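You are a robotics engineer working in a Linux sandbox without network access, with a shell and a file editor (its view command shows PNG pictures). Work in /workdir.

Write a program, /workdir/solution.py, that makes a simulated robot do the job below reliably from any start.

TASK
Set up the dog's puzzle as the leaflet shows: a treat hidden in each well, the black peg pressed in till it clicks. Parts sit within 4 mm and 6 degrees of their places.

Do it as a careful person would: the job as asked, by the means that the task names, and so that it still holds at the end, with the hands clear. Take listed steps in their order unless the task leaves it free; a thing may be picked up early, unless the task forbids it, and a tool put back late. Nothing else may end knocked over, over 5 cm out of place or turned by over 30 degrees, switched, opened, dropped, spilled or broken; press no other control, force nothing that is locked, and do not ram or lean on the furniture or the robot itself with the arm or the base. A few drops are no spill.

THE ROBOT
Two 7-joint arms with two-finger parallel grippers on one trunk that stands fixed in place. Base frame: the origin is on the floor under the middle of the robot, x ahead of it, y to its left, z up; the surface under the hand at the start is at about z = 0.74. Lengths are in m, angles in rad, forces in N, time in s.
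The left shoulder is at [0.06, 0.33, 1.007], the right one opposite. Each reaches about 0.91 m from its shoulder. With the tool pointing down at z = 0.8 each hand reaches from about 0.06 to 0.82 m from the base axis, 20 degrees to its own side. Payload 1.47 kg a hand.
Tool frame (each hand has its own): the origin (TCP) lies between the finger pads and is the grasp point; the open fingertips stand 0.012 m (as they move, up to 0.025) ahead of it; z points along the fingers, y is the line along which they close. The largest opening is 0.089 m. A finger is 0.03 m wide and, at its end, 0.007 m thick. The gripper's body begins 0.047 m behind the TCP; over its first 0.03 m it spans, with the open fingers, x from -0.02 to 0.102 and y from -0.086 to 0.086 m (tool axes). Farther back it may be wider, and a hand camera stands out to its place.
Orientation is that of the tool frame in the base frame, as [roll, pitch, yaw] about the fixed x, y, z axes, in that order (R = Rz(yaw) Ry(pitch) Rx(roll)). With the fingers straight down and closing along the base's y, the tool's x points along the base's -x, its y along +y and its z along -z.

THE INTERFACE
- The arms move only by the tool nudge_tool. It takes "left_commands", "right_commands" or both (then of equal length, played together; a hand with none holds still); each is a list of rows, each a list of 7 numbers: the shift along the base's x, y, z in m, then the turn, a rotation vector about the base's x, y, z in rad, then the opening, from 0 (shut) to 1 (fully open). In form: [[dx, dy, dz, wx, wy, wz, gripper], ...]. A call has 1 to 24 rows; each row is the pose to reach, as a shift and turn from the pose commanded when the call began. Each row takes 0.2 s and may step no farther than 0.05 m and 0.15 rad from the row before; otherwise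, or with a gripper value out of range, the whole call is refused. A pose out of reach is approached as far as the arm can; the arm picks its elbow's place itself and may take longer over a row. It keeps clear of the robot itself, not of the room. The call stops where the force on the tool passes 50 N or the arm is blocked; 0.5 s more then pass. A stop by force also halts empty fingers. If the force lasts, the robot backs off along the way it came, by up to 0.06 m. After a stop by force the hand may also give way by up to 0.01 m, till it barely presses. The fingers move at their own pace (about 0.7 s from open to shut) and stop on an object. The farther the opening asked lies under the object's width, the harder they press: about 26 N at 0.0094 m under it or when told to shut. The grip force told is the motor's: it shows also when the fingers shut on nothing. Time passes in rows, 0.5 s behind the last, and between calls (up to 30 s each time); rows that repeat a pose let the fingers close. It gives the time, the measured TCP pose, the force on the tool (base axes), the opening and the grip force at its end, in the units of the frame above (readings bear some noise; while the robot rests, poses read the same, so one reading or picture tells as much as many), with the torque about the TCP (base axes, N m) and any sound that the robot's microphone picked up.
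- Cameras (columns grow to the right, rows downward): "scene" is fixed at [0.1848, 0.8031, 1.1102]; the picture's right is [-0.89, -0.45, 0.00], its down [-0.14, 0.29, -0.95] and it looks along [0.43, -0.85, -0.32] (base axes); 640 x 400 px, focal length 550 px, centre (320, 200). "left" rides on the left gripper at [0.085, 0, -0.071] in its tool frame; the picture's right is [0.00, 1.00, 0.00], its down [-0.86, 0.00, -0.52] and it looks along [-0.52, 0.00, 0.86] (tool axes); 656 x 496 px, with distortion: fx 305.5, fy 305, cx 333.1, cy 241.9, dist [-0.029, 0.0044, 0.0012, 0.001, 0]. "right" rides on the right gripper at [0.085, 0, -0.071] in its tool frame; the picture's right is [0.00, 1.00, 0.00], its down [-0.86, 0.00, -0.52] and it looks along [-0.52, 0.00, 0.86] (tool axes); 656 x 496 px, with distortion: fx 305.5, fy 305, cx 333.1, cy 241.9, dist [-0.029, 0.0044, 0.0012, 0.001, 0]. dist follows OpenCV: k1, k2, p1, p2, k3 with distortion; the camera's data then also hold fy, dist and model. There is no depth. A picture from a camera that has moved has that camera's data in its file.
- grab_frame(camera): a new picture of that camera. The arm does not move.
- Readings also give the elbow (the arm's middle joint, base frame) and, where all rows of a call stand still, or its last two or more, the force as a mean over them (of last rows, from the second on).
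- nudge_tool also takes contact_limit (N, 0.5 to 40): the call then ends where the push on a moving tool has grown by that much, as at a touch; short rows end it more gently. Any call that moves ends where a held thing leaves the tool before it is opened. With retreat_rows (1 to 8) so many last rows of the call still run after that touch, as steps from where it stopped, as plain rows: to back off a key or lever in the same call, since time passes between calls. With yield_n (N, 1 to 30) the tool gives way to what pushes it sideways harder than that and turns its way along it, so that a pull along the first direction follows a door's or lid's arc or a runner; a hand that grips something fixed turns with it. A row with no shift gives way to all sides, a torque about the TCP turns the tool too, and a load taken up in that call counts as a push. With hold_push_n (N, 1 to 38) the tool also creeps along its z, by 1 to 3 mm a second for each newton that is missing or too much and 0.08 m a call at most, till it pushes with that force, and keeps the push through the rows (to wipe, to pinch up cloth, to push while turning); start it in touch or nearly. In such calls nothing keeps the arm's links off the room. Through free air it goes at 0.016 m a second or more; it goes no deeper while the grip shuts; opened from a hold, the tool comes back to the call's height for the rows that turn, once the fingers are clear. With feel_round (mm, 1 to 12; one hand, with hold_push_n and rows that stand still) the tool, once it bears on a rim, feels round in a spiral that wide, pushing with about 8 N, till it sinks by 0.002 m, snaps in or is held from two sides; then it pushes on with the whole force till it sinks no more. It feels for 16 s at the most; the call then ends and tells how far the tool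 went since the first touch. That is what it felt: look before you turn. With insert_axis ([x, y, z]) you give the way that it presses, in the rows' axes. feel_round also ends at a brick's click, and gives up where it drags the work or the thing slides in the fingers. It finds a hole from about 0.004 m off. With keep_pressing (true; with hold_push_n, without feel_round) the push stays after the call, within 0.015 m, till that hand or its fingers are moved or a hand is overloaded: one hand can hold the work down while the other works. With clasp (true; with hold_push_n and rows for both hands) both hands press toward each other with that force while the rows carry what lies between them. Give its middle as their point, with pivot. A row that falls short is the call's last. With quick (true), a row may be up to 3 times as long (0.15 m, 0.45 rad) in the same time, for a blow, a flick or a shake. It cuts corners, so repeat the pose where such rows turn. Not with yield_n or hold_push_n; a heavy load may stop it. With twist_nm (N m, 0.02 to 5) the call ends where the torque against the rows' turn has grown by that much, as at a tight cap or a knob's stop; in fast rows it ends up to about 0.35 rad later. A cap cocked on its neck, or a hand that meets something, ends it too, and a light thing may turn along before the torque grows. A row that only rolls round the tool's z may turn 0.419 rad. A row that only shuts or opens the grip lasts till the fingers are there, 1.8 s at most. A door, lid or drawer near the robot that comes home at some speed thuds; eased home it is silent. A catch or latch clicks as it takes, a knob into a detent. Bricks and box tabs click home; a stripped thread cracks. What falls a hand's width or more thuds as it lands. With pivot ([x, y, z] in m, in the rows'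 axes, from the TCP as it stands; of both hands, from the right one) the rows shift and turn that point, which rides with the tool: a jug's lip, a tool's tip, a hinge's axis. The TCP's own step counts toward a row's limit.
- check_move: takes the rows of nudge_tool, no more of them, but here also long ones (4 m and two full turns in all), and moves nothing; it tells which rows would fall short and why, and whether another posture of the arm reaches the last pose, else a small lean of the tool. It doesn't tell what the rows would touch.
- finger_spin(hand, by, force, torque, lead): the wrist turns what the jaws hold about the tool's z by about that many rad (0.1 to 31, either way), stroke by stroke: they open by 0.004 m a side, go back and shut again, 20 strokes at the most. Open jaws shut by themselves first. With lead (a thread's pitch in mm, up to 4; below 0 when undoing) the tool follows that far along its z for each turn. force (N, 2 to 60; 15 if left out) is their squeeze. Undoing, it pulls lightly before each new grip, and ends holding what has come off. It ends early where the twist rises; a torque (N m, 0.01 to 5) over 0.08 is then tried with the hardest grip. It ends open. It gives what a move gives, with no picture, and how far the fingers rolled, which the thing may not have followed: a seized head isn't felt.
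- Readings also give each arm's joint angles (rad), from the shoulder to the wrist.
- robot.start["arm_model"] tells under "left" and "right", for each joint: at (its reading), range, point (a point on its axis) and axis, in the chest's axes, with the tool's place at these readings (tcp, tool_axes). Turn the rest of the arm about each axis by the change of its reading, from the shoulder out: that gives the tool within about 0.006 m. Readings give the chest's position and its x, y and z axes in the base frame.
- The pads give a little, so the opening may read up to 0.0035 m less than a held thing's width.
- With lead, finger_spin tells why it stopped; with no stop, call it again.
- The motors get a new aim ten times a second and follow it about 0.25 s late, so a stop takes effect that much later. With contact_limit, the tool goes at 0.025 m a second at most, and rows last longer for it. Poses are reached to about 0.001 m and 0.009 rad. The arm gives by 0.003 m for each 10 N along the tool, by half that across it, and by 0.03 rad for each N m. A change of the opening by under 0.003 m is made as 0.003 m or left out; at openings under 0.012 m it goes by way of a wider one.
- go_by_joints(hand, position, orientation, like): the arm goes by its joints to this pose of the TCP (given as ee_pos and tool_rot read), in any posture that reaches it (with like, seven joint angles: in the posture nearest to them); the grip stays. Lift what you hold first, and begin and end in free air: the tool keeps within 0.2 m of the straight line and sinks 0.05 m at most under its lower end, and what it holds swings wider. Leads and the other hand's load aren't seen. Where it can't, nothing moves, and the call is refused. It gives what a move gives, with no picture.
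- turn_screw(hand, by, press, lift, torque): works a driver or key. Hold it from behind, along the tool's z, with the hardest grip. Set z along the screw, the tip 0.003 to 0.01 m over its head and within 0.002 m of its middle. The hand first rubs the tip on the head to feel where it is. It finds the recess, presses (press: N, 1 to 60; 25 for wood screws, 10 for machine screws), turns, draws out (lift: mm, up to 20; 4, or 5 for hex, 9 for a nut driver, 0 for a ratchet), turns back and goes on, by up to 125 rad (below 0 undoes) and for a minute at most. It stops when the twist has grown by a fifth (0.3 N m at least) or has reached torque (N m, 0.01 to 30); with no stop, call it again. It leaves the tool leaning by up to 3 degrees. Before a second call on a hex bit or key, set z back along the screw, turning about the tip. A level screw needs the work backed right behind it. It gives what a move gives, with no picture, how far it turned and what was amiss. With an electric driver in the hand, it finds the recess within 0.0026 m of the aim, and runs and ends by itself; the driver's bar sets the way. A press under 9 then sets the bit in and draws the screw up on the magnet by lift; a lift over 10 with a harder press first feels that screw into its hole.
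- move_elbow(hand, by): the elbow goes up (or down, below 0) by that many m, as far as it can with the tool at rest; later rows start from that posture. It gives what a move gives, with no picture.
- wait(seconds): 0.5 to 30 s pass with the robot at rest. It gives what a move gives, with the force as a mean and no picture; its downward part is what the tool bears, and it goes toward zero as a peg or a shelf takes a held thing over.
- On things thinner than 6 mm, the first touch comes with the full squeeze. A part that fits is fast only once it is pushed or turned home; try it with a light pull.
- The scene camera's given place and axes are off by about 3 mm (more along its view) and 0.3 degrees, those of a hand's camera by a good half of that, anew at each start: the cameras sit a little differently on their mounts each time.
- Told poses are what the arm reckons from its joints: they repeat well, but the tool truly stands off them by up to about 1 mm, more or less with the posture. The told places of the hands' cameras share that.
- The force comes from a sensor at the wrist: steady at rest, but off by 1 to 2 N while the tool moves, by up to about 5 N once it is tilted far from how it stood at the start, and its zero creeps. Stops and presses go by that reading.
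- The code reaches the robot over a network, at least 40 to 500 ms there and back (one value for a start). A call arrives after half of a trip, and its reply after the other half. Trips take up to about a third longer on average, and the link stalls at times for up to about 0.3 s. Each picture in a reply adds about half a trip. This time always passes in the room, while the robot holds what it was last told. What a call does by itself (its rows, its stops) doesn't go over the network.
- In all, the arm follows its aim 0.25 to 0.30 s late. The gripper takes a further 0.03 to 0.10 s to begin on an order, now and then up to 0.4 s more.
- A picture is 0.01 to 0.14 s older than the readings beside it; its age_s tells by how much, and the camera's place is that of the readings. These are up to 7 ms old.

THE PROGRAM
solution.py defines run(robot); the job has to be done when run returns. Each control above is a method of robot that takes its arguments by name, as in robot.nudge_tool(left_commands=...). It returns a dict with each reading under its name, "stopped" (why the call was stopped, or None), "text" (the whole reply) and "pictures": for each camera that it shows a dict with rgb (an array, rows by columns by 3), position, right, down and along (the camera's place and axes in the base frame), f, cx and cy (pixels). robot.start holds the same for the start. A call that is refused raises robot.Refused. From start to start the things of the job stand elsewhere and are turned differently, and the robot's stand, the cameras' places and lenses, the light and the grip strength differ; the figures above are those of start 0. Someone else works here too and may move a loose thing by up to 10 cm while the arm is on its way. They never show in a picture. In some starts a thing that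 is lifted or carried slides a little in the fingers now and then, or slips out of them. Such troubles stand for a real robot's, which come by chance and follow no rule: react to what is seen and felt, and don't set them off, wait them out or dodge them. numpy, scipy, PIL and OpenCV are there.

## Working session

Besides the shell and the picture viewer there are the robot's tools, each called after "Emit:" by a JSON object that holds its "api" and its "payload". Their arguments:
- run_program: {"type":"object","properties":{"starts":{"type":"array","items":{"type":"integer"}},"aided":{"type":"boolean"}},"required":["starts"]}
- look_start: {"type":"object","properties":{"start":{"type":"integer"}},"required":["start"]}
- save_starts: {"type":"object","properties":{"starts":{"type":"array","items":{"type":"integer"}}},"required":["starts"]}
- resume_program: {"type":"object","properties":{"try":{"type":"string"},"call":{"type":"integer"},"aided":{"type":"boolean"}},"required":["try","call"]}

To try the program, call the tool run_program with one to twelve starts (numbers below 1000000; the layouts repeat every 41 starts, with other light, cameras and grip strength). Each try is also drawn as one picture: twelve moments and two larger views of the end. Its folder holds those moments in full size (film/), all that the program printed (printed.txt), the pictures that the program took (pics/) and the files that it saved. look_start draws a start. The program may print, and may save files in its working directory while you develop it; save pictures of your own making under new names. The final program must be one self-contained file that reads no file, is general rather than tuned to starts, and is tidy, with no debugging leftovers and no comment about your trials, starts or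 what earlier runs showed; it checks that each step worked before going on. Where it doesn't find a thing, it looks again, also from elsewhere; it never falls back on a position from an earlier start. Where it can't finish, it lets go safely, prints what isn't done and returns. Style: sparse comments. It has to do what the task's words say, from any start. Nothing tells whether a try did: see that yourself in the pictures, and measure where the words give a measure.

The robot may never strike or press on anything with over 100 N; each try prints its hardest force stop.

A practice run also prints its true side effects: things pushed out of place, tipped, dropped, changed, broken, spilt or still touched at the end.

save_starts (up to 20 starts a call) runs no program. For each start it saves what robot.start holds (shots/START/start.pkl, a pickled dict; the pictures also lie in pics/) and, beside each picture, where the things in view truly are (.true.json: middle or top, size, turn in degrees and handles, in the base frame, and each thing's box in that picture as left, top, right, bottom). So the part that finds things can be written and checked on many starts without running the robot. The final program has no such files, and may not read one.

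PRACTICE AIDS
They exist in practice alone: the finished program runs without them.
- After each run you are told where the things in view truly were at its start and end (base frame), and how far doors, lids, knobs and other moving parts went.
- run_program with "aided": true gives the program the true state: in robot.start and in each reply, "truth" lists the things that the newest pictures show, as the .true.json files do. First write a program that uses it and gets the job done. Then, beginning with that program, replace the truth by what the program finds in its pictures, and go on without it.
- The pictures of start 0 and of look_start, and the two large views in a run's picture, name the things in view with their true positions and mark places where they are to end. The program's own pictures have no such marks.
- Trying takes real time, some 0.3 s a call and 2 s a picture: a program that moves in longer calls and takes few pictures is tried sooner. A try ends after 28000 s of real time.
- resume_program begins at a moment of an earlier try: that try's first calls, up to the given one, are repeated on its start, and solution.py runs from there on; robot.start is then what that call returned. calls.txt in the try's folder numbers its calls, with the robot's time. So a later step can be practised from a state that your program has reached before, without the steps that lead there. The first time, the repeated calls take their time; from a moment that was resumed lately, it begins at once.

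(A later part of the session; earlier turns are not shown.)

Emit:
{"api": "run_program", "payload": {"starts": [500,501,502,503,504,505,506,507,508,509,510,511], "aided": true}}

```text
start 500: the program ran to its end; ended at 725 s after 342 calls; force stops 0; side effects: none; picture: runs/037_start500/film.png
truly, at the start (base frame, m): puzzle board middle [0.583, -0.029, 0.763], turned 90.0 degrees; dog treat middle [0.686, 0.342, 0.752], turned -91.0 degrees; dog treat middle [0.697, 0.299, 0.752], turned -84.0 degrees; dog treat middle [0.708, 0.255, 0.752], turned -77.0 degrees; dog treat middle [0.73, 0.354, 0.752], turned -70.0 degrees; dog treat middle [0.742, 0.31, 0.752], turned -63.0 degrees; dog treat middle [0.753, 0.267, 0.752], turned -56.0 degrees; blue lid middle [0.563, 0.233, 0.759], turned -31.0 degrees; red lid middle [0.783, 0.163, 0.759], turned -34.0 degrees; yellow lid middle [0.677, 0.461, 0.759], turned -50.0 degrees; orange slider middle [0.703, -0.488, 0.757], turned 84.0 degrees; purple slider middle [0.606, -0.395, 0.757], turned 2.0 degrees; green slider middle [0.418, -0.274, 0.757], turned -144.0 degrees; locking peg middle [0.763, -0.007, 0.75], turned 97.0 degrees; peg block middle [0.707, -0.273, 0.749], turned -90.0 degrees
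truly, at the end (base frame, m): puzzle board middle [0.583, -0.029, 0.763], turned 90.0 degrees; blue lid middle [0.634, 0.066, 0.784], turned -45.0 degrees; red lid middle [0.632, -0.124, 0.784], turned -66.0 degrees; yellow lid middle [0.634, -0.029, 0.784], turned -95.0 degrees; orange slider middle [0.538, -0.087, 0.789], turned 90.0 degrees; purple slider middle [0.538, -0.037, 0.789], turned 90.0 degrees; green slider middle [0.537, -0.137, 0.789], turned -90.0 degrees; locking peg middle [0.538, -0.001, 0.773], turned 169.0 degrees
#170 Trying again: the peg slipped out of the fingers
#191 Trying again: the peg slipped out of the fingers
#217 Trying again: the peg slipped out of the fingers
#342 The puzzle is set up.
#342 real 1572 cpu 75

start 501: the program ran to its end; ended at 792 s after 362 calls; force stops 0; side effects: none; picture: runs/037_start501/film.png
truly, at the start (base frame, m): puzzle board middle [0.554, -0.05, 0.763], turned -100.0 degrees; dog treat middle [0.711, 0.278, 0.752], turned -109.0 degrees; dog treat middle [0.708, 0.233, 0.752], turned -102.0 degrees; dog treat middle [0.705, 0.188, 0.752], turned -95.0 degrees; dog treat middle [0.757, 0.275, 0.752], turned -88.0 degrees; dog treat middle [0.754, 0.23, 0.752], turned -81.0 degrees; dog treat middle [0.751, 0.185, 0.752], turned -74.0 degrees; blue lid middle [0.623, 0.34, 0.759], turned -164.0 degrees; red lid middle [0.747, 0.096, 0.759], turned -133.0 degrees; yellow lid middle [0.5, 0.225, 0.759], turned -147.0 degrees; orange slider middle [0.406, -0.354, 0.757], turned -24.0 degrees; purple slider middle [0.747, -0.149, 0.757], turned 68.0 degrees; green slider middle [0.588, -0.44, 0.757], turned 120.0 degrees; locking peg middle [0.761, -0.397, 0.75],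 turned -74.0 degrees; peg block middle [0.707, -0.323, 0.749], turned -90.0 degrees
truly, at the end (base frame, m): puzzle board middle [0.554, -0.05, 0.763], turned -100.0 degrees; blue lid middle [0.489, -0.134, 0.784], turned 151.0 degrees; red lid middle [0.521, 0.052, 0.784], turned -125.0 degrees; yellow lid middle [0.505, -0.04, 0.784], turned -172.0 degrees; orange slider middle [0.608, 0.002, 0.789], turned 80.0 degrees; purple slider middle [0.599, -0.049, 0.789], turned 80.0 degrees; green slider middle [0.618, 0.052, 0.789], turned 80.0 degrees; locking peg middle [0.594, -0.085, 0.773], turned 9.0 degrees
#170 Trying again: the peg slipped out of the fingers
#199 Trying again: the peg slipped out of the fingers
#216 Trying again: there is no way to bring the peg
#235 Trying again: the peg slipped out of the fingers
#259 Trying again: the peg is not in its hole
#362 The puzzle is set up.
#362 real 1706 cpu 82

start 502: the program ran to its end; ended at 809 s after 368 calls; force stops 0; side effects: none; picture: runs/037_start502/film.png
truly, at the start (base frame, m): puzzle board middle [0.529, -0.14, 0.763], turned 97.0 degrees; dog treat middle [0.674, 0.206, 0.752], turned -112.0 degrees; dog treat middle [0.669, 0.161, 0.752], turned -105.0 degrees; dog treat middle [0.663, 0.116, 0.752], turned -98.0 degrees; dog treat middle [0.719, 0.2, 0.752], turned -91.0 degrees; dog treat middle [0.714, 0.156, 0.752], turned -84.0 degrees; dog treat middle [0.709, 0.111, 0.752], turned -77.0 degrees; blue lid middle [0.426, 0.15, 0.759], turned 44.0 degrees; red lid middle [0.621, 0.455, 0.759], turned 174.0 degrees; yellow lid middle [0.818, 0.258, 0.759], turned -22.0 degrees; orange slider middle [0.809, -0.407, 0.757], turned 132.0 degrees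; purple slider middle [0.711, -0.122, 0.757], turned 33.0 degrees; green slider middle [0.637, -0.408, 0.757], turned 55.0 degrees; locking peg middle [0.741, -0.442, 0.75], turned -6.0 degrees; cup lid middle [0.597, 0.807, 0.747], turned -90.0 degrees; grounds cup middle [0.587, 0.907, 0.774], turned -90.0 degrees
truly, at the end (base frame, m): puzzle board middle [0.529, -0.14, 0.763], turned 97.0 degrees; blue lid middle [0.566, -0.039, 0.784], turned 40.0 degrees; red lid middle [0.591, -0.228, 0.784], turned 79.0 degrees; yellow lid middle [0.578, -0.133, 0.784], turned -51.0 degrees; orange slider middle [0.491, -0.204, 0.789], turned -83.0 degrees; purple slider middle [0.485, -0.154, 0.789], turned 97.0 degrees; green slider middle [0.498, -0.254, 0.789], turned 97.0 degrees; locking peg middle [0.48, -0.118, 0.773], turned 7.0 degrees; peg block middle [0.707, -0.323, 0.749], turned -90.0 degrees
#81 Trying again: the green slider is not where it was
#174 Trying again: the peg slipped out of the fingers
#216 Trying again: the peg slipped out of the fingers
#236 Trying again: the peg slipped out of the fingers
#285 Trying again: the treat slipped out of the fingers
#368 The puzzle is set up.
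#368 real 1775 cpu 79

start 503: the program ran to its end; ended at 696 s after 267 calls; force stops 0; side effects: none; picture: runs/037_start503/film.png
truly, at the start (base frame, m): puzzle board middle [0.496, -0.056, 0.763], turned -135.0 degrees; dog treat middle [0.547, 0.275, 0.752], turned -73.0 degrees; dog treat middle [0.57, 0.236, 0.752], turned -66.0 degrees; dog treat middle [0.594, 0.198, 0.752], turned -59.0 degrees; dog treat middle [0.586, 0.299, 0.752], turned -52.0 degrees; dog treat middle [0.609, 0.26, 0.752], turned -45.0 degrees; dog treat middle [0.633, 0.222, 0.752], turned -38.0 degrees; blue lid middle [0.752, 0.253, 0.759], turned -105.0 degrees; red lid middle [0.775, 0.381, 0.759], turned 78.0 degrees; yellow lid middle [0.746, 0.098, 0.759], turned 3.0 degrees; orange slider middle [0.53, -0.492, 0.757], turned -25.0 degrees; purple slider middle [0.454, -0.331, 0.757], turned -156.0 degrees; green slider middle [0.831, -0.347, 0.757], turned 112.0 degrees; locking peg middle [0.728, -0.128, 0.75], turned 24.0 degrees; treat dish middle [0.59, 0.248, 0.746], turned -58.0 degrees; peg block middle [0.707, -0.323, 0.749], turned -90.0 degrees
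truly, at the end (base frame, m): puzzle board middle [0.496, -0.056, 0.763], turned -135.0 degrees; dog treat middle [0.547, 0.275, 0.752], turned -73.0 degrees; dog treat middle [0.586, 0.299, 0.752], turned -52.0 degrees; dog treat middle [0.609, 0.26, 0.752], turned -45.0 degrees; blue lid middle [0.752, 0.253, 0.759], turned -105.0 degrees; red lid middle [0.775, 0.381, 0.759], turned 78.0 degrees; yellow lid middle [0.746, 0.098, 0.759], turned 3.0 degrees; orange slider middle [0.57, -0.045, 0.789], turned 45.0 degrees; purple slider middle [0.534, -0.081, 0.789], turned -136.0 degrees; green slider middle [0.606, -0.01, 0.789], turned -135.0 degrees; locking peg middle [0.823, -0.242, 0.75], turned -38.0 degrees; treat dish middle [0.59, 0.248, 0.746], turned -58.0 degrees; peg block middle [0.707, -0.323, 0.749], turned -90.0 degrees
#157 Trying again: the peg slipped out of the fingers
#177 Trying again: the peg slipped out of the fingers
#193 Trying again: there is no room beside the peg
#203 Trying again: the peg has shifted
#209 Trying again: the fingers did not close on the peg
#218 Trying again: there is no way to shift the peg
#226 Trying again: there is no room beside the peg
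#234 Trying again: there is no way to shift the peg
#242 Trying again: there is no room beside the peg
#250 Trying again: there is no way to shift the peg
#258 Trying again: there is no room beside the peg
#266 Trying again: there is no way to shift the peg
#266 Stopped: too many setbacks
#267 Not done: peg, treats in the ringed wells, blue lid, yellow lid, red lid
#267 real 1447 cpu 135

start 504: the program ran to its end; ended at 552 s after 304 calls; force stops 0; side effects: none; picture: runs/037_start504/film.png
truly, at the start (base frame, m): puzzle board middle [0.458, -0.113, 0.763], turned -89.0 degrees; dog treat middle [0.694, 0.222, 0.752], turned -105.0 degrees; dog treat middle [0.694, 0.177, 0.752], turned -98.0 degrees; dog treat middle [0.694, 0.132, 0.752], turned -91.0 degrees; dog treat middle [0.74, 0.222, 0.752], turned -84.0 degrees; dog treat middle [0.74, 0.177, 0.752], turned -77.0 degrees; dog treat middle [0.74, 0.132, 0.752], turned -70.0 degrees; blue lid middle [0.709, 0.035, 0.759], turned 96.0 degrees; red lid middle [0.778, 0.363, 0.759], turned 163.0 degrees; yellow lid middle [0.583, 0.143, 0.759], turned -122.0 degrees; orange slider middle [0.738, -0.463, 0.757], turned -109.0 degrees; purple slider middle [0.62, -0.134, 0.757], turned -92.0 degrees; green slider middle [0.65, -0.48, 0.757], turned 93.0 degrees; locking peg middle [0.485, -0.466, 0.75], turned -12.0 degrees; cup lid middle [0.597, 0.757, 0.747], turned -90.0 degrees; grounds cup middle [0.587, 0.857, 0.774], turned -90.0 degrees
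truly, at the end (base frame, m): puzzle board middle [0.458, -0.113, 0.763], turned -89.0 degrees; blue lid middle [0.41, -0.209, 0.784], turned 66.0 degrees; red lid middle [0.405, -0.019, 0.784], turned 118.0 degrees; yellow lid middle [0.408, -0.114, 0.784], turned -147.0 degrees; orange slider middle [0.501, -0.051, 0.789], turned -89.0 degrees; purple slider middle [0.502, -0.102, 0.789], turned -88.0 degrees; green slider middle [0.501, -0.001, 0.789], turned 91.0 degrees; locking peg middle [0.503, -0.14, 0.773], turned -60.0 degrees; peg block middle [0.707, -0.373, 0.749], turned -90.0 degrees
#44 Trying again: the treat slipped out of the fingers
#113 Trying again: the orange slider slipped out of the fingers
#157 Trying again: the purple slider slipped out of the fingers
#304 The puzzle is set up.
#304 real 1367 cpu 52

start 505: the program ran to its end; ended at 841 s after 415 calls; force stops 0; side effects: none; picture: runs/037_start505/film.png
truly, at the start (base frame, m): puzzle board middle [0.603, -0.109, 0.763], turned -88.0 degrees; dog treat middle [0.703, 0.261, 0.752], turned -133.0 degrees; dog treat middle [0.682, 0.221, 0.752], turned -126.0 degrees; dog treat middle [0.661, 0.181, 0.752], turned -119.0 degrees; dog treat middle [0.744, 0.239, 0.752], turned -112.0 degrees; dog treat middle [0.722, 0.199, 0.752], turned -105.0 degrees; dog treat middle [0.701, 0.159, 0.752], turned -98.0 degrees; blue lid middle [0.504, 0.122, 0.759], turned -11.0 degrees; red lid middle [0.569, 0.359, 0.759], turned 71.0 degrees; yellow lid middle [0.487, 0.252, 0.759], turned 131.0 degrees; orange slider middle [0.773, -0.215, 0.757], turned -159.0 degrees; purple slider middle [0.761, -0.038, 0.757], turned 175.0 degrees; green slider middle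 [0.535, -0.401, 0.757], turned 172.0 degrees; locking peg middle [0.599, -0.338, 0.75], turned -73.0 degrees; peg block middle [0.707, -0.323, 0.749], turned -90.0 degrees
truly, at the end (base frame, m): puzzle board middle [0.603, -0.109, 0.763], turned -88.0 degrees; blue lid middle [0.556, -0.206, 0.784], turned 14.0 degrees; red lid middle [0.55, -0.015, 0.784], turned 31.0 degrees; yellow lid middle [0.553, -0.11, 0.784], turned 89.0 degrees; orange slider middle [0.645, -0.049, 0.789], turned 92.0 degrees; purple slider middle [0.647, -0.1, 0.789], turned 92.0 degrees; green slider middle [0.643, 0.003, 0.789], turned 92.0 degrees; locking peg middle [0.648, -0.135, 0.773], turned -80.0 degrees
#108 Trying again: the orange slider slipped out of the fingers
#170 Trying again: there is no way to bring the orange slider
#238 Trying again: the peg slipped out of the fingers
#258 Trying again: the peg slipped out of the fingers
#363 Trying again: the yellow lid is not where it was
#415 The puzzle is set up.
#415 real 1826 cpu 117

start 506: the program ran to its end; ended at 959 s after 482 calls; force stops 0; side effects: none; picture: runs/037_start506/film.png
truly, at the start (base frame, m): puzzle board middle [0.57, -0.17, 0.763], turned -95.0 degrees; dog treat middle [0.691, 0.186, 0.752], turned -107.0 degrees; dog treat middle [0.69, 0.141, 0.752], turned -100.0 degrees; dog treat middle [0.689, 0.096, 0.752], turned -93.0 degrees; dog treat middle [0.737, 0.185, 0.752], turned -86.0 degrees; dog treat middle [0.736, 0.14, 0.752], turned -79.0 degrees; dog treat middle [0.735, 0.095, 0.752], turned -72.0 degrees; blue lid middle [0.878, 0.178, 0.759], turned 20.0 degrees; red lid middle [0.582, 0.052, 0.759], turned 3.0 degrees; yellow lid middle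 [0.419, 0.25, 0.759], turned 168.0 degrees; orange slider middle [0.732, -0.322, 0.757], turned -61.0 degrees; purple slider middle [0.827, -0.436, 0.757], turned 36.0 degrees; green slider middle [0.477, -0.479, 0.757], turned 61.0 degrees; locking peg middle [0.775, -0.115, 0.75], turned 96.0 degrees; cup lid middle [0.597, 0.707, 0.747], turned -90.0 degrees; grounds cup middle [0.587, 0.807, 0.774], turned -90.0 degrees
truly, at the end (base frame, m): puzzle board middle [0.57, -0.17, 0.763], turned -95.0 degrees; blue lid middle [0.512, -0.261, 0.784], turned -52.0 degrees; red lid middle [0.528, -0.07, 0.784], turned -2.0 degrees; yellow lid middle [0.521, -0.165, 0.784], turned 113.0 degrees; orange slider middle [0.621, -0.113, 0.789], turned -95.0 degrees; purple slider middle [0.616, -0.164, 0.789], turned 85.0 degrees; green slider middle [0.625, -0.063, 0.789], turned 85.0 degrees; locking peg middle [0.613, -0.201, 0.773], turned -108.0 degrees; peg block middle [0.707, -0.423, 0.749], turned -90.0 degrees
#70 Trying again: the fingers did not close on the treat
#193 Trying again: the peg slipped out of the fingers
#209 Trying again: the peg has shifted
#221 Trying again: the peg slipped out of the fingers
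#257 Trying again: there is no way to shift the peg
#295 Trying again: there is no way to bring the peg
#316 Trying again: the left hand found no way
#354 Trying again: the peg slipped out of the fingers
#482 The puzzle is set up.
#482 real 2061 cpu 117

start 507: the program ran to its end; ended at 816 s after 352 calls; force stops 0; side effects: none; picture: runs/037_start507/film.png
truly, at the start (base frame, m): puzzle board middle [0.592, 0.018, 0.763], turned 5.0 degrees; dog treat middle [0.629, 0.3, 0.752], turned -105.0 degrees; dog treat middle [0.629, 0.255, 0.752], turned -98.0 degrees; dog treat middle [0.629, 0.21, 0.752], turned -91.0 degrees; dog treat middle [0.675, 0.3, 0.752], turned -84.0 degrees; dog treat middle [0.675, 0.255, 0.752], turned -77.0 degrees; dog treat middle [0.675, 0.21, 0.752], turned -70.0 degrees; blue lid middle [0.807, 0.305, 0.759], turned -67.0 degrees; red lid middle [0.555, 0.416, 0.759], turned 113.0 degrees; yellow lid middle [0.495, 0.294, 0.759], turned 62.0 degrees; orange slider middle [0.577, -0.149, 0.757], turned 124.0 degrees; purple slider middle [0.701, -0.194, 0.757], turned 107.0 degrees; green slider middle [0.616, -0.328, 0.757], turned 167.0 degrees; locking peg middle [0.477, -0.477, 0.75], turned -179.0 degrees; peg block middle [0.707, -0.323, 0.749], turned -90.0 degrees
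truly, at the end (base frame, m): puzzle board middle [0.592, 0.018, 0.763], turned 5.0 degrees; dog treat middle [0.629, 0.3, 0.752], turned -105.0 degrees; dog treat middle [0.581, 0.062, 0.755], turned -81.0 degrees; dog treat middle [0.675, 0.3, 0.752], turned -84.0 degrees; dog treat middle [0.675, 0.255, 0.752], turned -77.0 degrees; dog treat middle [0.53, 0.058, 0.755], turned -85.0 degrees; blue lid middle [0.807, 0.305, 0.759], turned -67.0 degrees; red lid middle [0.555, 0.416, 0.759], turned 113.0 degrees; orange slider middle [0.53, 0.059, 0.789], turned 5.0 degrees; purple slider middle [0.581, 0.063, 0.789], turned -175.0 degrees; green slider middle [0.479, 0.054, 0.789], turned -175.0 degrees; locking peg middle [0.591, -0.401, 0.766], turned -12.0 degrees; treat dish middle [0.652, 0.255, 0.746], turned -90.0 degrees; peg block middle [0.707, -0.323, 0.749], turned -90.0 degrees
#108 Trying again: the orange slider slipped out of the fingers
#180 Trying again: the peg slipped out of the fingers
#194 Trying again: the fingers did not close on the peg
#210 Trying again: the fingers did not close on the peg
#225 Trying again: the fingers did not close on the peg
#240 Trying again: the fingers did not close on the peg
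#256 Trying again: the fingers did not close on the peg
#271 Trying again: the fingers did not close on the peg
#286 Trying again: the fingers did not close on the peg
#302 Trying again: the fingers did not close on the peg
#319 Trying again: the fingers did not close on the peg
#334 Trying again: the fingers did not close on the peg
#349 Trying again: the fingers did not close on the peg
#351 Stopped: too many setbacks
#352 Not done: peg, treats in the ringed wells, blue lid, yellow lid, red lid
#352 real 1818 cpu 249

start 508: the program ran to its end; ended at 723 s after 339 calls; force stops 0; side effects: none; picture: runs/037_start508/film.png
truly, at the start (base frame, m): puzzle board middle [0.517, -0.078, 0.763], turned -152.0 degrees; dog treat middle [0.67, 0.219, 0.752], turned -96.0 degrees; dog treat middle [0.677, 0.175, 0.752], turned -89.0 degrees; dog treat middle [0.684, 0.13, 0.752], turned -82.0 degrees; dog treat middle [0.716, 0.226, 0.752], turned -75.0 degrees; dog treat middle [0.723, 0.181, 0.752], turned -68.0 degrees; dog treat middle [0.729, 0.137, 0.752], turned -61.0 degrees; blue lid middle [0.758, 0.006, 0.759], turned 17.0 degrees; red lid middle [0.537, 0.138, 0.759], turned 121.0 degrees; yellow lid middle [0.81, 0.216, 0.759], turned 174.0 degrees; orange slider middle [0.787, -0.503, 0.757], turned 14.0 degrees; purple slider middle [0.547, -0.494, 0.757], turned -179.0 degrees; green slider middle [0.363, -0.325, 0.757], turned -116.0 degrees; locking peg middle [0.623, -0.324, 0.75], turned 44.0 degrees; cup lid middle [0.597, 0.757, 0.747], turned -90.0 degrees; grounds cup middle [0.587, 0.857, 0.774], turned -90.0 degrees
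truly, at the end (base frame, m): puzzle board middle [0.517, -0.078, 0.763], turned -152.0 degrees; blue lid middle [0.409, -0.079, 0.784], turned -38.0 degrees; red lid middle [0.576, 0.012, 0.784], turned 68.0 degrees; yellow lid middle [0.493, -0.033, 0.784], turned 124.0 degrees; orange slider middle [0.592, -0.089, 0.789], turned 28.0 degrees; purple slider middle [0.546, -0.114, 0.789], turned -152.0 degrees; green slider middle [0.635, -0.065, 0.789], turned -152.0 degrees; locking peg middle [0.513, -0.131, 0.773], turned -89.0 degrees; peg block middle [0.707, -0.373, 0.749], turned -90.0 degrees
#154 Trying again: the peg has shifted
#263 Trying again: the red lid slipped out of the fingers
#282 Trying again: the red lid slipped out of the fingers
#303 Trying again: the red lid slipped out of the fingers
#339 The puzzle is set up.
#339 real 1577 cpu 57

start 509: the program ran to its end; ended at 715 s after 340 calls; force stops 0; side effects: none; picture: runs/037_start509/film.png
truly, at the start (base frame, m): puzzle board middle [0.479, -0.097, 0.763], turned -103.0 degrees; dog treat middle [0.629, 0.275, 0.752], turned -80.0 degrees; dog treat middle [0.648, 0.234, 0.752], turned -73.0 degrees; dog treat middle [0.667, 0.193, 0.752], turned -66.0 degrees; dog treat middle [0.671, 0.294, 0.752], turned -59.0 degrees; dog treat middle [0.69, 0.253, 0.752], turned -52.0 degrees; dog treat middle [0.709, 0.212, 0.752], turned -45.0 degrees; blue lid middle [0.667, 0.057, 0.759], turned 180.0 degrees; red lid middle [0.528, 0.179, 0.759], turned 61.0 degrees; yellow lid middle [0.433, 0.357, 0.759], turned 63.0 degrees; orange slider middle [0.804, -0.472, 0.757], turned -176.0 degrees; purple slider middle [0.874, -0.227, 0.757], turned 86.0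 degrees; green slider middle [0.713, -0.403, 0.757], turned -172.0 degrees; locking peg middle [0.657, -0.122, 0.75], turned 60.0 degrees; treat dish middle [0.669, 0.244, 0.746], turned -65.0 degrees
truly, at the end (base frame, m): puzzle board middle [0.478, -0.097, 0.763], turned -103.0 degrees; blue lid middle [0.408, -0.178, 0.784], turned 153.0 degrees; red lid middle [0.45, 0.008, 0.784], turned 47.0 degrees; yellow lid middle [0.43, -0.085, 0.784], turned -2.0 degrees; orange slider middle [0.535, -0.048, 0.789], turned -104.0 degrees; purple slider middle [0.523, -0.098, 0.789], turned -103.0 degrees; green slider middle [0.547, 0.001, 0.789], turned -104.0 degrees; locking peg middle [0.515, -0.134, 0.773], turned -148.0 degrees
#237 Trying again: the blue lid is not where it was
#284 Trying again: the red lid slipped out of the fingers
#303 Trying again: the red lid slipped out of the fingers
#340 The puzzle is set up.
#340 real 1567 cpu 64

start 510: the program ran to its end; ended at 1462 s after 801 calls; force stops 0; side effects: none; picture: runs/037_start510/film.png
truly, at the start (base frame, m): puzzle board middle [0.573, -0.019, 0.763], turned 21.0 degrees; dog treat middle [0.686, 0.279, 0.752], turned -113.0 degrees; dog treat middle [0.679, 0.235, 0.752], turned -106.0 degrees; dog treat middle [0.673, 0.19, 0.752], turned -99.0 degrees; dog treat middle [0.731, 0.273, 0.752], turned -92.0 degrees; dog treat middle [0.725, 0.228, 0.752], turned -85.0 degrees; dog treat middle [0.718, 0.183, 0.752], turned -78.0 degrees; blue lid middle [0.528, 0.232, 0.759], turned 64.0 degrees; red lid middle [0.893, 0.313, 0.759], turned -158.0 degrees; yellow lid middle [0.743, 0.383, 0.759], turned 121.0 degrees; orange slider middle [0.809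, -0.251, 0.757], turned -70.0 degrees; purple slider middle [0.624, -0.33, 0.757], turned 5.0 degrees; green slider middle [0.603, -0.485, 0.757], turned -123.0 degrees; locking peg middle [0.703, -0.208, 0.75], turned 44.0 degrees; treat dish middle [0.702, 0.231, 0.746], turned -98.0 degrees; peg block middle [0.707, -0.323, 0.749], turned -90.0 degrees
truly, at the end (base frame, m): puzzle board middle [0.435, -0.087, 0.763], turned 42.0 degrees; dog treat middle [0.686, 0.279, 0.752], turned -113.0 degrees; dog treat middle [0.731, 0.273, 0.752], turned -92.0 degrees; dog treat middle [0.318, -0.133, 0.771], turned -143.0 degrees; blue lid middle [0.528, 0.232, 0.759], turned 64.0 degrees; red lid middle [0.893, 0.313, 0.759], turned -158.0 degrees; yellow lid middle [0.743, 0.383, 0.759], turned 121.0 degrees; orange slider middle [0.379, -0.077, 0.789], turned 42.0 degrees; purple slider middle [0.417, -0.044, 0.789], turned -138.0 degrees; green slider middle [0.343, -0.111, 0.789], turned 42.0 degrees; locking peg middle [0.703, -0.208, 0.75], turned 44.0 degrees; peg block middle [0.707, -0.323, 0.749], turned -90.0 degrees
#51 Trying again: the treat slipped out of the fingers
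#137 Trying again: the treat is not where it was
#158 Trying again: the treat is not where it was
#285 Trying again: the green slider is not in its place
#340 Trying again: the green slider is not in its place
#395 Trying again: the green slider is not in its place
#450 Trying again: the green slider is not in its place
#505 Trying again: the green slider is not in its place
#517 Trying again: the board is not where it was
#521 Trying again: the orange slider is not where it was
#593 Trying again: the orange slider is not in its place
#649 Trying again: the board is not where it was
#713 Trying again: the purple slider is not in its place
#736 Trying again: the purple slider does not show in the channel
#800 Trying again: the purple slider is not in its place
#800 Stopped: too many setbacks
#801 Not done: purple slider, peg, treats in the ringed wells, blue lid, yellow lid, red lid
#801 real 3053 cpu 186

start 511: the program ran to its end; ended at 522 s after 282 calls; force stops 0; side effects: none; picture: runs/037_start511/film.png
truly, at the start (base frame, m): puzzle board middle [0.582, 0.003, 0.763], turned -21.0 degrees; dog treat middle [0.64, 0.285, 0.752], turned -84.0 degrees; dog treat middle [0.656, 0.243, 0.752], turned -77.0 degrees; dog treat middle [0.673, 0.201, 0.752], turned -70.0 degrees; dog treat middle [0.683, 0.302, 0.752], turned -63.0 degrees; dog treat middle [0.699, 0.26, 0.752], turned -56.0 degrees; dog treat middle [0.716, 0.218, 0.752], turned -49.0 degrees; blue lid middle [0.525, 0.204, 0.759], turned -92.0 degrees; red lid middle [0.546, 0.323, 0.759], turned -136.0 degrees; yellow lid middle [0.908, 0.279, 0.759], turned 8.0 degrees; orange slider middle [0.675, -0.392, 0.757], turned 67.0 degrees; purple slider middle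 [0.477, -0.288, 0.757], turned 63.0 degrees; green slider middle [0.518, -0.388, 0.757], turned -134.0 degrees; locking peg middle [0.605, -0.184, 0.75], turned 7.0 degrees; treat dish middle [0.678, 0.252, 0.746], turned -69.0 degrees; peg block middle [0.707, -0.273, 0.749], turned -90.0 degrees
truly, at the end (base frame, m): puzzle board middle [0.582, 0.003, 0.763], turned -21.0 degrees; blue lid middle [0.653, -0.078, 0.784], turned -132.0 degrees; red lid middle [0.476, -0.009, 0.784], turned 179.0 degrees; yellow lid middle [0.564, -0.044, 0.784], turned 37.0 degrees; orange slider middle [0.545, 0.067, 0.789], turned -21.0 degrees; purple slider middle [0.591, 0.049, 0.789], turned 159.0 degrees; green slider middle [0.496, 0.086, 0.789], turned 159.0 degrees; locking peg middle [0.624, 0.035, 0.773], turned -138.0 degrees
#160 Trying again: the peg slipped out of the fingers
#282 The puzzle is set up.
#282 real 1278 cpu 50
```

```bash
cd /workdir; cut -c1-230 runs/037_start507/log.txt | awk '/^#17[5-9] /{p=1} p' | head -75
```

```text
#175 t336 r bring<lock {'contact_limit': 8} [ 484.3 -492.8  797.4] F [-0.1, -0.1, -0.5] op 23.6/28  
#176 LOOK 38 right bring<lock
    sight_load (0.40) grip [-0.38 -0.53 14.01] axis [ 0.99  0.01 -0.13] peg [ 477.7  -474.7   780.92] yaw -68.3 lean 82.5 | err [-0.3   2.3  -0.08] yaw -175.0 tilt 82
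#179 t342 r hover<set_down  [ 510.1 -382.5  846.3] F [0.0, -0.2, -0.4] op 0.0/17 {'stopped': 'DEV DROP peg'} [ 0.09  0.12 -0.21  2.27  0.03  0.75 -0.2 ]
#180 t343 r grip<hover  [ 510.1 -382.5  846.3] F [0.1, -0.2, -0.3] op 0.0/18  
Trying again: the peg slipped out of the fingers
#181 t344 r rise<back_off  [ 509.6 -383.   859.9] F [-0.1, -0.1, -0.4] op 0.0/17  
#182 t346 r view_of<locate  [ 446.6 -400.8  901.6] F [0.0, 0.0, -0.4] op 88.7/0  
#183 LOOK 39 right view_of<locate
#184 t350 r view_of<examine  [ 582.6 -427.7  861.7] F [-0.1, 0.3, -0.7] op 88.7/0  
#185 LOOK 40 right view_of<examine
#186 t354 r view_of<examine  [ 553.1 -401.   860.9] F [0.0, -0.1, 0.0] op 88.7/0  
#187 LOOK 41 right view_of<examine
#188 t357 r view_of<examine  [ 589.3 -382.8  862.2] F [0.0, 0.0, 0.4] op 88.7/0  
#189 LOOK 42 right view_of<examine
    examine True [0.80] peg [ 576.13 -402.11  766.12] yaw 12.2 lean 179.8 | err [0.13 0.89 0.12] yaw -7.0 tilt 180
    plan None peg cost inf None
    stages [4.43 4.57 4.59 4.69 4.69 4.93 5.12 5.39 5.8  6.31 6.39  inf]
    plan None peg cost inf None
    plan None peg cost inf None
    plan right peg cost 5.14 [ 0.57 -0.39  0.78  1.88  0.    0.  ]
#190 t368 r take<bring  [ 572.6 -391.7  826.2] F [-0.1, 0.2, -0.2] op 65.6/0  
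#191 LOOK 43 right take<bring
    sight True [0.92] peg [ 576.32 -402.94  765.86] yaw 13.5 lean 179.8 | err [ 0.32  0.06 -0.14] yaw -7.0 tilt 180
#192 t370 r take<bring  [ 572.  -392.5  797.8] F [0.0, 0.0, -0.1] op 65.6/0  
#193 t372 r take<bring {'contact_limit': 4} [ 572.9 -392.6  775.9] F [-0.2, 0.0, -0.2] op 65.6/0  
#194 t373 r grip<take  [ 573.6 -392.8  777.3] F [-0.3, 0.1, 2.6] op 21.9/28  
Trying again: the fingers did not close on the peg
#195 t374 r grip<back_off  [ 573.3 -392.6  776. ] F [0.0, 0.0, -0.1] op 29.9/0  
#196 t377 r rise<back_off  [ 572.5 -392.   859.8] F [0.0, 0.1, -0.2] op 29.9/0  
#197 t379 r view_of<locate  [ 566.2 -449.6  901.1] F [0.0, 0.1, -1.0] op 88.7/0  
#198 LOOK 44 right view_of<locate
#199 t383 r view_of<examine  [ 574.9 -438.   880.1] F [-0.1, 0.1, 0.0] op 88.7/0  
#200 t386 r view_of<examine  [ 582.4 -428.3  861.5] F [0.2, 0.0, -0.8] op 88.7/0  
#201 LOOK 45 right view_of<examine
#202 t389 r view_of<examine  [ 553.2 -400.2  860.8] F [-0.1, -0.1, 0.0] op 88.7/0  
#203 LOOK 46 right view_of<examine
#204 t393 r view_of<examine  [ 588.9 -383.1  862.2] F [0.0, 0.1, 0.3] op 88.7/0  
#205 LOOK 47 right view_of<examine
    examine True [0.82] peg [ 577.98 -402.38  766.15] yaw 139.4 lean 179.8 | err [-0.02  0.62  0.15] yaw -7.0 tilt 180
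    plan None peg cost inf None
    stages [4.64 5.01 5.04 5.06 5.09 5.1  5.21 5.86 6.2  6.61 6.88  inf]
    plan None peg cost inf None
    plan None peg cost inf None
    plan right peg cost 5.77 [ 0.58 -0.41  0.78 -0.76  0.    0.  ]
#206 t408 r take<bring  [ 580.6 -405.4  826.6] F [0.0, -0.1, -0.1] op 66.0/0  
#207 LOOK 48 right take<bring
    sight True [0.85] peg [ 577.65 -402.    766.23] yaw 134.9 lean 179.8 | err [-0.35  1.    0.23] yaw -7.0 tilt 180
#208 t410 r take<bring  [ 580.4 -405.   798.7] F [0.0, 0.1, -0.4] op 66.0/0  
#209 t412 r take<bring {'contact_limit': 4} [ 580.5 -405.2  776. ] F [0.0, 0.2, -0.3] op 66.0/0  
#210 t414 r grip<take  [ 580.5 -405.2  776. ] F [0.2, 0.2, -0.2] op 23.6/28  
Trying again: the fingers did not close on the peg
#211 t415 r grip<back_off  [ 580.5 -405.2  776. ] F [0.1, 0.2, -0.3] op 32.5/0  
#212 t417 r rise<back_off  [ 580.8 -405.2  860.2] F [-0.1, -0.1, -0.4] op 32.5/0  
#213 t419 r view_of<locate  [ 539.6 -373.7  901.4] F [0.1, -0.3, 0.5] op 88.7/0  
#214 LOOK 49 right view_of<locate
#215 t422 r view_of<examine  [ 582.2 -426.4  862. ] F [0.1, 0.2, -0.8] op 88.7/0  
#216 LOOK 50 right view_of<examine
#217 t426 r view_of<examine  [ 552.7 -399.3  861.1] F [0.0, 0.0, 0.0] op 88.7/0  
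#218 LOOK 51 right view_of<examine
#219 t429 r view_of<examine  [ 589.3 -382.9  861.5] F [0.1, 0.1, 0.4] op 88.7/0  
#220 LOOK 52 right view_of<examine
    examine True [0.82] peg [ 578.4  -401.79  766.12] yaw 137.9 lean 179.7 | err [0.4  0.21 0.12] yaw -7.0 tilt 180
    plan None peg cost inf None
    stages [4.96 4.97 5.2  5.23 5.26 5.3  5.95 6.01 6.84 6.91 7.69  inf]
    plan None peg cost inf None
    plan None peg cost inf None
    plan right peg cost 6.06 [ 0.57 -0.4   0.78 -0.46  0.    0.  ]
#221 t447 r take<bring  [ 574.8 -399.8  826.5] F [-0.1, -0.2, -0.4] op 66.0/0  
#222 LOOK 53 right take<bring
    sight True [0.85] peg [ 578.31 -402.14  766.19] yaw 123.9 lean 179.7 | err [ 0.31 -0.14  0.19] yaw -7.0 tilt 180
#223 t449 r take<bring  [ 575.2 -399.5  798.4] F [0.1, 0.1, -0.2] op 66.0/0  
#224 t451 r take<bring {'contact_limit': 4} [ 575.3 -399.7  776. ] F [-0.1, -0.1, -0.4] op 66.0/0  
#225 t453 r grip<take  [ 577.1 -400.1  780.9] F [-0.1, -0.1, 6.7] op 13.9/28  
Trying again: the fingers did not close on the peg
```

```bash
cd /workdir; cut -c1-230 runs/037_start510/log.txt | awk '/^#4[4-9] /{p=1} p' | grep -v "track_board" | head -190
```

```text
#44 t87 l take<bring  [718.5 184.2 797.7] F [0.2, -0.3, 0.1] op 26.8/0  
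#45 t89 l take<bring {'contact_limit': 4} [718.5 184.2 775.8] F [0.2, -0.4, -0.1] op 26.8/0  
#46 t90 l grip<take  [718.6 183.8 776.3] F [0.1, -0.2, 0.4] op 16.0/13  
#47 t92 l bring<fill {'contact_limit': 8} [718.7 184.  806.6] F [0.2, -0.1, -0.2] op 16.0/13  
#50 t98 l hover<set_down  [501.8   1.2 839.3] F [0.2, -0.6, 0.2] op 12.4/0 {'stopped': 'DEV DROP treat'} [ 1.05  0.46 -0.46  1.87  0.26  0.87  2.41]
#51 t99 l grip<hover  [501.8   1.2 839.4] F [0.1, -0.6, 0.1] op 12.4/0  [ 1.05  0.46 -0.46  1.87  0.26  0.87  2.41]
Trying again: the treat slipped out of the fingers
#52 t100 l rise<back_off  [501.6   1.1 860.3] F [-0.1, -0.2, -0.4] op 12.4/0  [ 1.06  0.42 -0.47  1.86  0.23  0.92  2.42]
#53 t104 l view_of<check_well  [470.1 -35.4 843.2] F [0.2, -0.9, 0.0] op 88.8/0  
#54 LOOK 15 left view_of<check_well
    holds_treat False orange <0.03>
#55 t106 l view_of<check_well  [505.9   0.2 843.7] F [0.3, -0.7, 0.4] op 88.8/0  
#56 LOOK 16 left view_of<check_well
    holds_treat False purple <0.05>
#57 t108 l view_of<check_well  [ 454.6 -110.9  843.3] F [0.2, -0.8, -0.1] op 88.8/0  
#58 LOOK 17 left view_of<check_well
    holds_treat False red <0.05>
#59 t111 l view_of<check_well  [546.6 -82.7 843.6] F [0.1, -0.9, 0.1] op 88.8/0  
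#60 LOOK 18 left view_of<check_well
    holds_treat False yellow <0.05>
#61 t113 l view_of<count_treats  [454.9   8.1 911.1] F [0.5, -1.0, 0.3] op 88.8/0  
#62 LOOK 19 left view_of<count_treats
#63 t117 l park<view_of  [ 360.1  460.2 1000.2] F [0.1, -0.9, -0.2] op 88.8/0  [ 0.47 -0.71 -0.7   2.4  -0.44  1.34  1.01]
#64 t119 l swing_to<park {'hand': 'left'} [ 360.1  459.7 1000.1] F [0.1, -0.8, -0.4] op 88.8/0  [-0.41 -0.52 -0.    2.43  0.    1.23  0.59]
#65 t122 r view_of<count_treats  [ 482.9 -129.5  913.6] F [-0.1, -0.4, -0.9] op 88.8/0  
#66 LOOK 20 right view_of<count_treats
#67 t126 r park<view_of  [ 359.8 -460.2 1000.2] F [0.5, 0.1, -0.2] op 88.8/0  
#68 t129 l view_of<count_treats  [427.6  10.3 914.3] F [-0.2, -1.2, 0.2] op 88.8/0  [ 0.01 -0.08  0.76  2.39 -0.35  0.5   0.89]
#69 t131 l swing_to<view_of {'hand': 'left'} [427.9  10.  914.1] F [0.4, -1.1, 0.2] op 88.8/0  [ 0.66 -0.06  0.11  2.38 -0.44  0.53  0.96]
#70 LOOK 21 left view_of<count_treats
#71 t133 l view_of<count_treats  [586.1  60.6 913.5] F [0.0, -1.1, 0.1] op 88.8/0  
#72 LOOK 22 left view_of<count_treats
#73 t137 l park<view_of  [ 359.3  460.6 1000. ] F [0.2, -0.4, 0.2] op 88.8/0  [ 0.17 -0.59 -0.48  2.42 -0.27  1.27  0.85]
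#74 t139 l swing_to<park {'hand': 'left'} [359.  460.8 999.8] F [0.2, -0.5, 0.1] op 88.8/0  [-0.41 -0.52 -0.01  2.43  0.    1.23  0.58]
#75 t143 r view_of<count_treats  [626.6 -50.8 914.2] F [-0.1, -0.4, -0.8] op 88.8/0  
#76 LOOK 23 right view_of<count_treats
    note_stray <0.51> []
#77 t159 r park<view_of  [ 359.4 -460.4 1000.1] F [0.4, -0.3, -0.2] op 88.8/0  
#78 t162 l view_of<count_treats  [ 406.   232.1 1001.1] F [0.2, -0.9, 0.4] op 88.8/0  
#79 LOOK 24 left view_of<count_treats
#80 t166 l view_of<count_treats  [ 735.5  227.3 1001.5] F [0.4, -0.9, -0.1] op 88.8/0  
#81 LOOK 25 left view_of<count_treats
#82 t170 l park<view_of  [359.4 460.2 999.9] F [0.0, -0.8, 0.1] op 88.8/0  
#83 t173 r view_of<count_treats  [ 734.2 -301.9 1002.1] F [0.2, -0.4, -0.2] op 88.8/0  
#84 LOOK 26 right view_of<count_treats
#85 t177 r view_of<count_treats  [ 404.6 -347.7 1000.7] F [0.3, 0.0, -0.5] op 88.8/0  
#86 LOOK 27 right view_of<count_treats
#87 t180 r view_of<count_treats  [ 510.7  -72.6 1001.2] F [0.0, -0.6, -0.9] op 88.8/0  
#88 LOOK 28 right view_of<count_treats
#89 t184 r park<view_of  [ 359.7 -460.1  999.8] F [0.2, 0.2, -0.4] op 88.8/0  
#90 t186 l view_of<count_treats  [ 356.5  408.5 1001.3] F [0.2, -1.3, 0.1] op 88.8/0  
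#91 LOOK 29 left view_of<count_treats
#92 t188 l park<view_of  [ 360.4  459.5 1000.5] F [-0.1, -0.7, 0.2] op 88.8/0  
#93 t190 r view_of<count_treats  [ 557.2 -505.4 1001.2] F [0.1, 0.0, 0.0] op 88.8/0  
#94 LOOK 30 right view_of<count_treats
#95 t193 r park<view_of  [ 359.6 -460.3 1000.4] F [0.2, 0.1, -0.5] op 88.8/0  
#96 t197 l view_of<check_well  [549.5  68.4 844. ] F [0.1, -0.9, 0.0] op 88.8/0  
#97 LOOK 31 left view_of<check_well
    holds_treat False purple <0.07>
#98 t200 l view_of<check_well  [593.8 -17.3 843.4] F [-0.2, -0.8, -0.2] op 88.8/0  
#99 LOOK 32 left view_of<check_well
    holds_treat False yellow <0.12>
#100 t202 l view_of<check_well  [505.1  51.7 843.3] F [0.0, -1.3, -0.1] op 88.8/0  
#101 LOOK 33 left view_of<check_well
    holds_treat False orange <0.03>
#102 t206 l park<view_of  [359.7 460.6 999.7] F [-0.1, -1.1, -0.2] op 88.8/0  
#103 t210 r view_of<check_well  [651.4 -71.4 843.2] F [0.1, -0.8, -1.5] op 88.8/0  
#104 LOOK 34 right view_of<check_well
    holds_treat False blue <0.08>
#105 t212 r view_of<check_well  [ 498.1 -147.6  844.1] F [0.1, -0.4, -1.5] op 88.8/0  [-0.2   0.15  0.49  2.33  0.56  0.6  -1.65]
#106 t214 r swing_to<view_of {'hand': 'right'} [ 498.1 -147.9  842.9] F [-0.1, -0.5, -1.2] op 88.8/0  [ 0.25  0.14  0.03  2.31  0.64  0.64 -1.71]
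#107 LOOK 35 right view_of<check_well
    holds_treat False red <0.05>
    count_treats ['green'] 4
    plan left treat cost 1.69 [ 0.68  0.24  0.78 -1.88  0.    0.  ]
#108 t218 r park<take  [ 360.  -459.3 1001.2] F [0.4, -0.4, -0.7] op 88.8/0  
#109 t222 l take<bring  [679.8 234.9 825.8] F [-0.2, -0.9, -0.4] op 26.8/0  
#110 LOOK 36 left take<bring
    sight True [0.74] treat [679.67 233.93 751.64] yaw 73.3 lean 0.0 | err [ 0.67 -1.07 -0.36] yaw -106.0 tilt 0
#111 t224 l take<bring  [679.8 234.2 798.3] F [-0.2, -0.6, 0.0] op 26.8/0  
#112 t226 l take<bring {'contact_limit': 4} [679.7 234.2 776. ] F [0.0, -0.5, -0.5] op 26.8/0  
#113 t227 l grip<take  [679.9 234.1 777.1] F [-0.2, -0.5, 1.6] op 16.0/13  
#114 t229 l bring<fill {'contact_limit': 8} [679.7 233.7 807.2] F [-0.4, -0.7, -0.2] op 16.0/13  
#115 t232 l hover<set_down  [502.    2.4 840.1] F [-0.3, -0.5, -0.5] op 16.0/14  
#116 LOOK 37 left hover<set_down
    sight_load (0.97) grip [ 0.23  0.   20.96] axis [-0. -0. -1.] treat [501.8    2.15 814.64] yaw 21.3 lean 0.3 | err [-0.2   0.15 -0.36] yaw -158.0 tilt 0
#117 t234 l set_down<bring  [500.8   1.7 817.5] F [-0.4, -0.4, -0.2] op 16.0/13  
#118 t236 l set_down<bring {'contact_limit': 4} [501.2   1.4 807.9] F [-0.4, -0.8, 0.1] op 16.0/13  
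#119 t237 l grip<release  [501.6   1.5 808.2] F [-0.1, -0.7, -0.3] op 23.2/0  
#120 t239 l rise<release  [501.2   2.  868. ] F [-0.1, -0.7, -0.6] op 23.2/0  
#121 t242 l view_of<check_well  [526.8  42.1 843.8] F [-0.1, -0.5, -0.2] op 88.8/0  
#122 LOOK 38 left view_of<check_well
    holds_treat True orange <0.28>
#123 t246 l park<view_of  [ 359.7  460.3 1000.6] F [0.0, -0.7, -0.5] op 88.8/0  
#124 t249 r view_of<count_treats  [ 483.8 -130.1  913.8] F [0.2, -0.9, -1.1] op 88.8/0  
#125 LOOK 39 right view_of<count_treats
#126 t252 r park<view_of  [ 359.5 -460.1 1000.4] F [0.4, -0.1, -0.5] op 88.8/0  
#127 t256 l view_of<count_treats  [455.1  45.3 913.9] F [-0.1, -1.3, -0.3] op 88.8/0  [ 0.09 -0.06  0.48  2.38  0.5   0.54 -0.99]
#128 t257 l swing_to<view_of {'hand': 'left'} [454.6  45.3 914.3] F [-0.3, -1.3, -0.3] op 88.8/0  [ 0.35 -0.06  0.22  2.38  0.47  0.53 -0.97]
#129 LOOK 40 left view_of<count_treats
#130 t260 l view_of<count_treats  [606.  101.4 913.3] F [-0.1, -1.3, -0.1] op 88.8/0  
#131 LOOK 41 left view_of<count_treats
#132 t263 l park<view_of  [359.8 459.5 999.4] F [-0.2, -0.8, -0.6] op 88.8/0  
#133 t267 r view_of<count_treats  [642.2 -68.6 914.1] F [-0.2, -0.7, -1.0] op 88.8/0  
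#134 LOOK 42 right view_of<count_treats
    note_stray <1.68> ['treat [636.95  18.21 787.19] yaw 62.8 lean 0.0 | err [135.95  17.21  32.19] yaw -158.0 tilt 0']
    count_treats ['green', 'orange'] 4
    plan left treat cost 1.34 [ 0.64  0.02  0.81 -2.05  0.    0.  ]
#135 t278 r park<take  [ 359.6 -459.7 1000.5] F [0.5, -0.5, -0.5] op 88.8/0  
#136 t282 l take<bring  [636.8  17.9 863. ] F [-0.1, -0.6, -0.4] op 26.8/0  
#137 LOOK 43 left take<bring
    sight False [0.35] treat [636.32  18.53 786.62] yaw 62.7 lean 0.0 | err [135.32  17.53  31.62] yaw -158.0 tilt 0
Trying again: the treat is not where it was
#138 t285 l view_of<check_well  [654.   10.2 843.3] F [0.0, -1.3, 0.0] op 88.4/0  
#139 LOOK 44 left view_of<check_well
    holds_treat False blue <0.05>
#140 t288 l view_of<check_well  [548.8  70.  843.4] F [-0.1, -0.9, -0.3] op 88.4/0  
#141 LOOK 45 left view_of<check_well
    holds_treat False purple <0.08>
#142 t290 l view_of<check_well  [593.8 -17.7 843.5] F [0.3, -0.6, -0.2] op 88.4/0  
#143 LOOK 46 left view_of<check_well
    holds_treat False yellow <0.10>
#144 t292 l view_of<count_treats  [632.8  66.4 912.1] F [0.0, -1.2, -0.3] op 88.4/0  
#145 LOOK 47 left view_of<count_treats
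#146 t296 l park<view_of  [ 359.8  460.1 1000.4] F [-0.1, -0.6, -0.5] op 88.4/0  
#147 t299 r view_of<count_treats  [ 483.9 -129.8  914. ] F [0.0, -0.9, -1.1] op 88.8/0  
#148 LOOK 48 right view_of<count_treats
#149 t303 r park<view_of  [ 359.1 -460.6 1000.3] F [0.6, -0.6, -0.4] op 88.8/0  
#150 t306 l view_of<count_treats  [455.2  46.1 912.9] F [-0.2, -1.1, -0.2] op 88.4/0  
#151 LOOK 49 left view_of<count_treats
#152 t308 l view_of<count_treats  [605.8 102.5 913.2] F [-0.1, -1.2, -0.1] op 88.4/0  
#153 LOOK 50 left view_of<count_treats
#154 t312 l park<view_of  [359.9 460.1 999.6] F [-0.1, -0.8, -0.4] op 88.4/0  
#155 t317 r view_of<count_treats  [641.1 -69.3 913.2] F [-0.1, -1.1, -1.1] op 88.8/0  
#156 LOOK 51 right view_of<count_treats
    note_stray <1.64> ['treat [516.98   5.56 779.87] yaw 26.8 lean 0.0 | err [15.98  4.56 24.87] yaw -158.0 tilt 0']
    count_treats ['green', 'orange'] 4
    plan right treat cost 1.90 [0.52 0.01 0.81 2.04 0.18 0.  ]
#157 t329 r take<bring  [516.9   5.2 855.6] F [0.2, -0.4, -0.6] op 26.8/0  
#158 LOOK 52 right take<bring
    sight False [0.38] treat [517.19   5.01 780.04] yaw 27.3 lean 0.0 | err [16.19  4.01 25.04] yaw -158.0 tilt 0
Trying again: the treat is not where it was
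#159 t333 r park<view_of  [ 360.3 -459.8 1000.1] F [0.0, -0.4, -0.1] op 26.8/0  
#160 t337 l view_of<check_well  [549.6  68.5 843.5] F [-0.3, -1.2, 0.0] op 88.4/0  
#161 LOOK 53 left view_of<check_well
    holds_treat False purple <0.09>
#162 t340 l park<view_of  [359.4 460.1 999.7] F [0.1, -0.8, -0.5] op 88.4/0  
#163 t344 r view_of<check_well  [ 609.  -109.7  843.3] F [-0.1, -0.3, -0.9] op 88.8/0  
#164 LOOK 54 right view_of<check_well
    holds_treat False yellow <0.05>
#165 t346 r view_of<check_well  [ 540.4 -128.   843.4] F [0.8, -0.2, -1.0] op 88.8/0  
#166 LOOK 55 right view_of<check_well
    holds_treat False red <0.05>
#167 t350 r park<view_of  [ 359.9 -460.2 1000.3] F [0.3, -0.1, -0.7] op 88.8/0  
#168 t353 l view_of<count_treats  [519.4  51.9 911.8] F [-0.1, -1.0, -0.7] op 88.4/0  
#169 LOOK 56 left view_of<count_treats
#170 t357 l park<view_of  [ 359.4  460.5 1000.1] F [-0.4, -0.7, -0.4] op 88.4/0  
#171 t361 r view_of<count_treats  [ 507.  -138.7  914. ] F [0.3, -0.4, -1.2] op 88.8/0  
#172 LOOK 57 right view_of<count_treats
#173 t366 r park<view_of  [ 360.1 -460.7 1000.7] F [0.2, -0.5, -0.4] op 88.8/0  
#174 t369 l view_of<count_treats  [501.7  41.2 913.8] F [0.0, -0.7, 0.0] op 88.4/0  
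#175 LOOK 58 left view_of<count_treats
#176 t372 l view_of<count_treats  [626.8 111.4 914.4] F [-0.2, -0.8, -0.3] op 88.4/0  
#177 LOOK 59 left view_of<count_treats
#178 t376 l park<view_of  [360.2 459.9 999.9] F [-0.1, -0.4, -0.1] op 88.4/0  
#179 t379 r view_of<count_treats  [626.5 -49.8 914. ] F [0.1, -0.9, -0.9] op 88.8/0  [-0.17  0.45  0.69  1.87 -0.5   0.56  0.33]
#180 t381 r swing_to<view_of {'hand': 'right'} [627.  -50.3 914.4] F [0.1, -0.8, -0.7] op 88.8/0  [ 0.45  0.35  0.01  1.89  0.01  0.5  -0.01]
#181 LOOK 60 right view_of<count_treats
    note_stray <0.58> []
#182 t397 r park<view_of  [ 359.8 -459.5  999.4] F [0.5, -0.6, 0.1] op 88.8/0  
#183 t400 l view_of<count_treats  [ 405.4  232.5 1001. ] F [0.1, -1.2, 0.0] op 88.4/0  
#184 LOOK 61 left view_of<count_treats
#185 t404 l view_of<count_treats  [ 743.5  247.7 1001.1] F [-0.2, -1.1, 0.1] op 88.4/0  
#186 LOOK 62 left view_of<count_treats
#187 t408 l park<view_of  [359.8 459.7 999.8] F [0.1, -1.0, -0.5] op 88.4/0  
#188 t412 r view_of<count_treats  [ 733.9 -302.1 1001.3] F [0.0, -1.2, -0.2] op 88.8/0  
#189 LOOK 63 right view_of<count_treats
#190 t416 r view_of<count_treats  [ 408.7 -369.5 1000.9] F [0.1, -1.0, -0.4] op 88.8/0  
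#191 LOOK 64 right view_of<count_treats
#192 t419 r view_of<count_treats  [ 510.2  -72.4 1001.4] F [-0.2, -0.9, -0.6] op 88.8/0  
#193 LOOK 65 right view_of<count_treats
#194 t424 r park<view_of  [ 359.1 -460.1 1000.5] F [0.1, -0.2, 0.2] op 88.8/0  
#195 t426 l view_of<count_treats  [ 355.7  430.6 1001.6] F [0.0, -1.4, 0.0] op 88.4/0  
#196 LOOK 66 left view_of<count_treats
#197 t428 l park<view_of  [360.4 460.2 999.8] F [0.2, -0.8, -0.1] op 88.4/0  
#198 t432 r view_of<count_treats  [ 557.7 -504.1 1001.3] F [0.0, -0.7, -0.1] op 88.8/0  
#199 LOOK 67 right view_of<count_treats
#200 t435 r park<view_of  [ 360.3 -458.7 1000. ] F [0.2, -0.8, -0.4] op 88.8/0  
#201 t439 l view_of<check_well  [549.6  68.9 843.9] F [0.1, -0.5, -0.2] op 88.4/0  
#202 LOOK 68 left view_of<check_well
```

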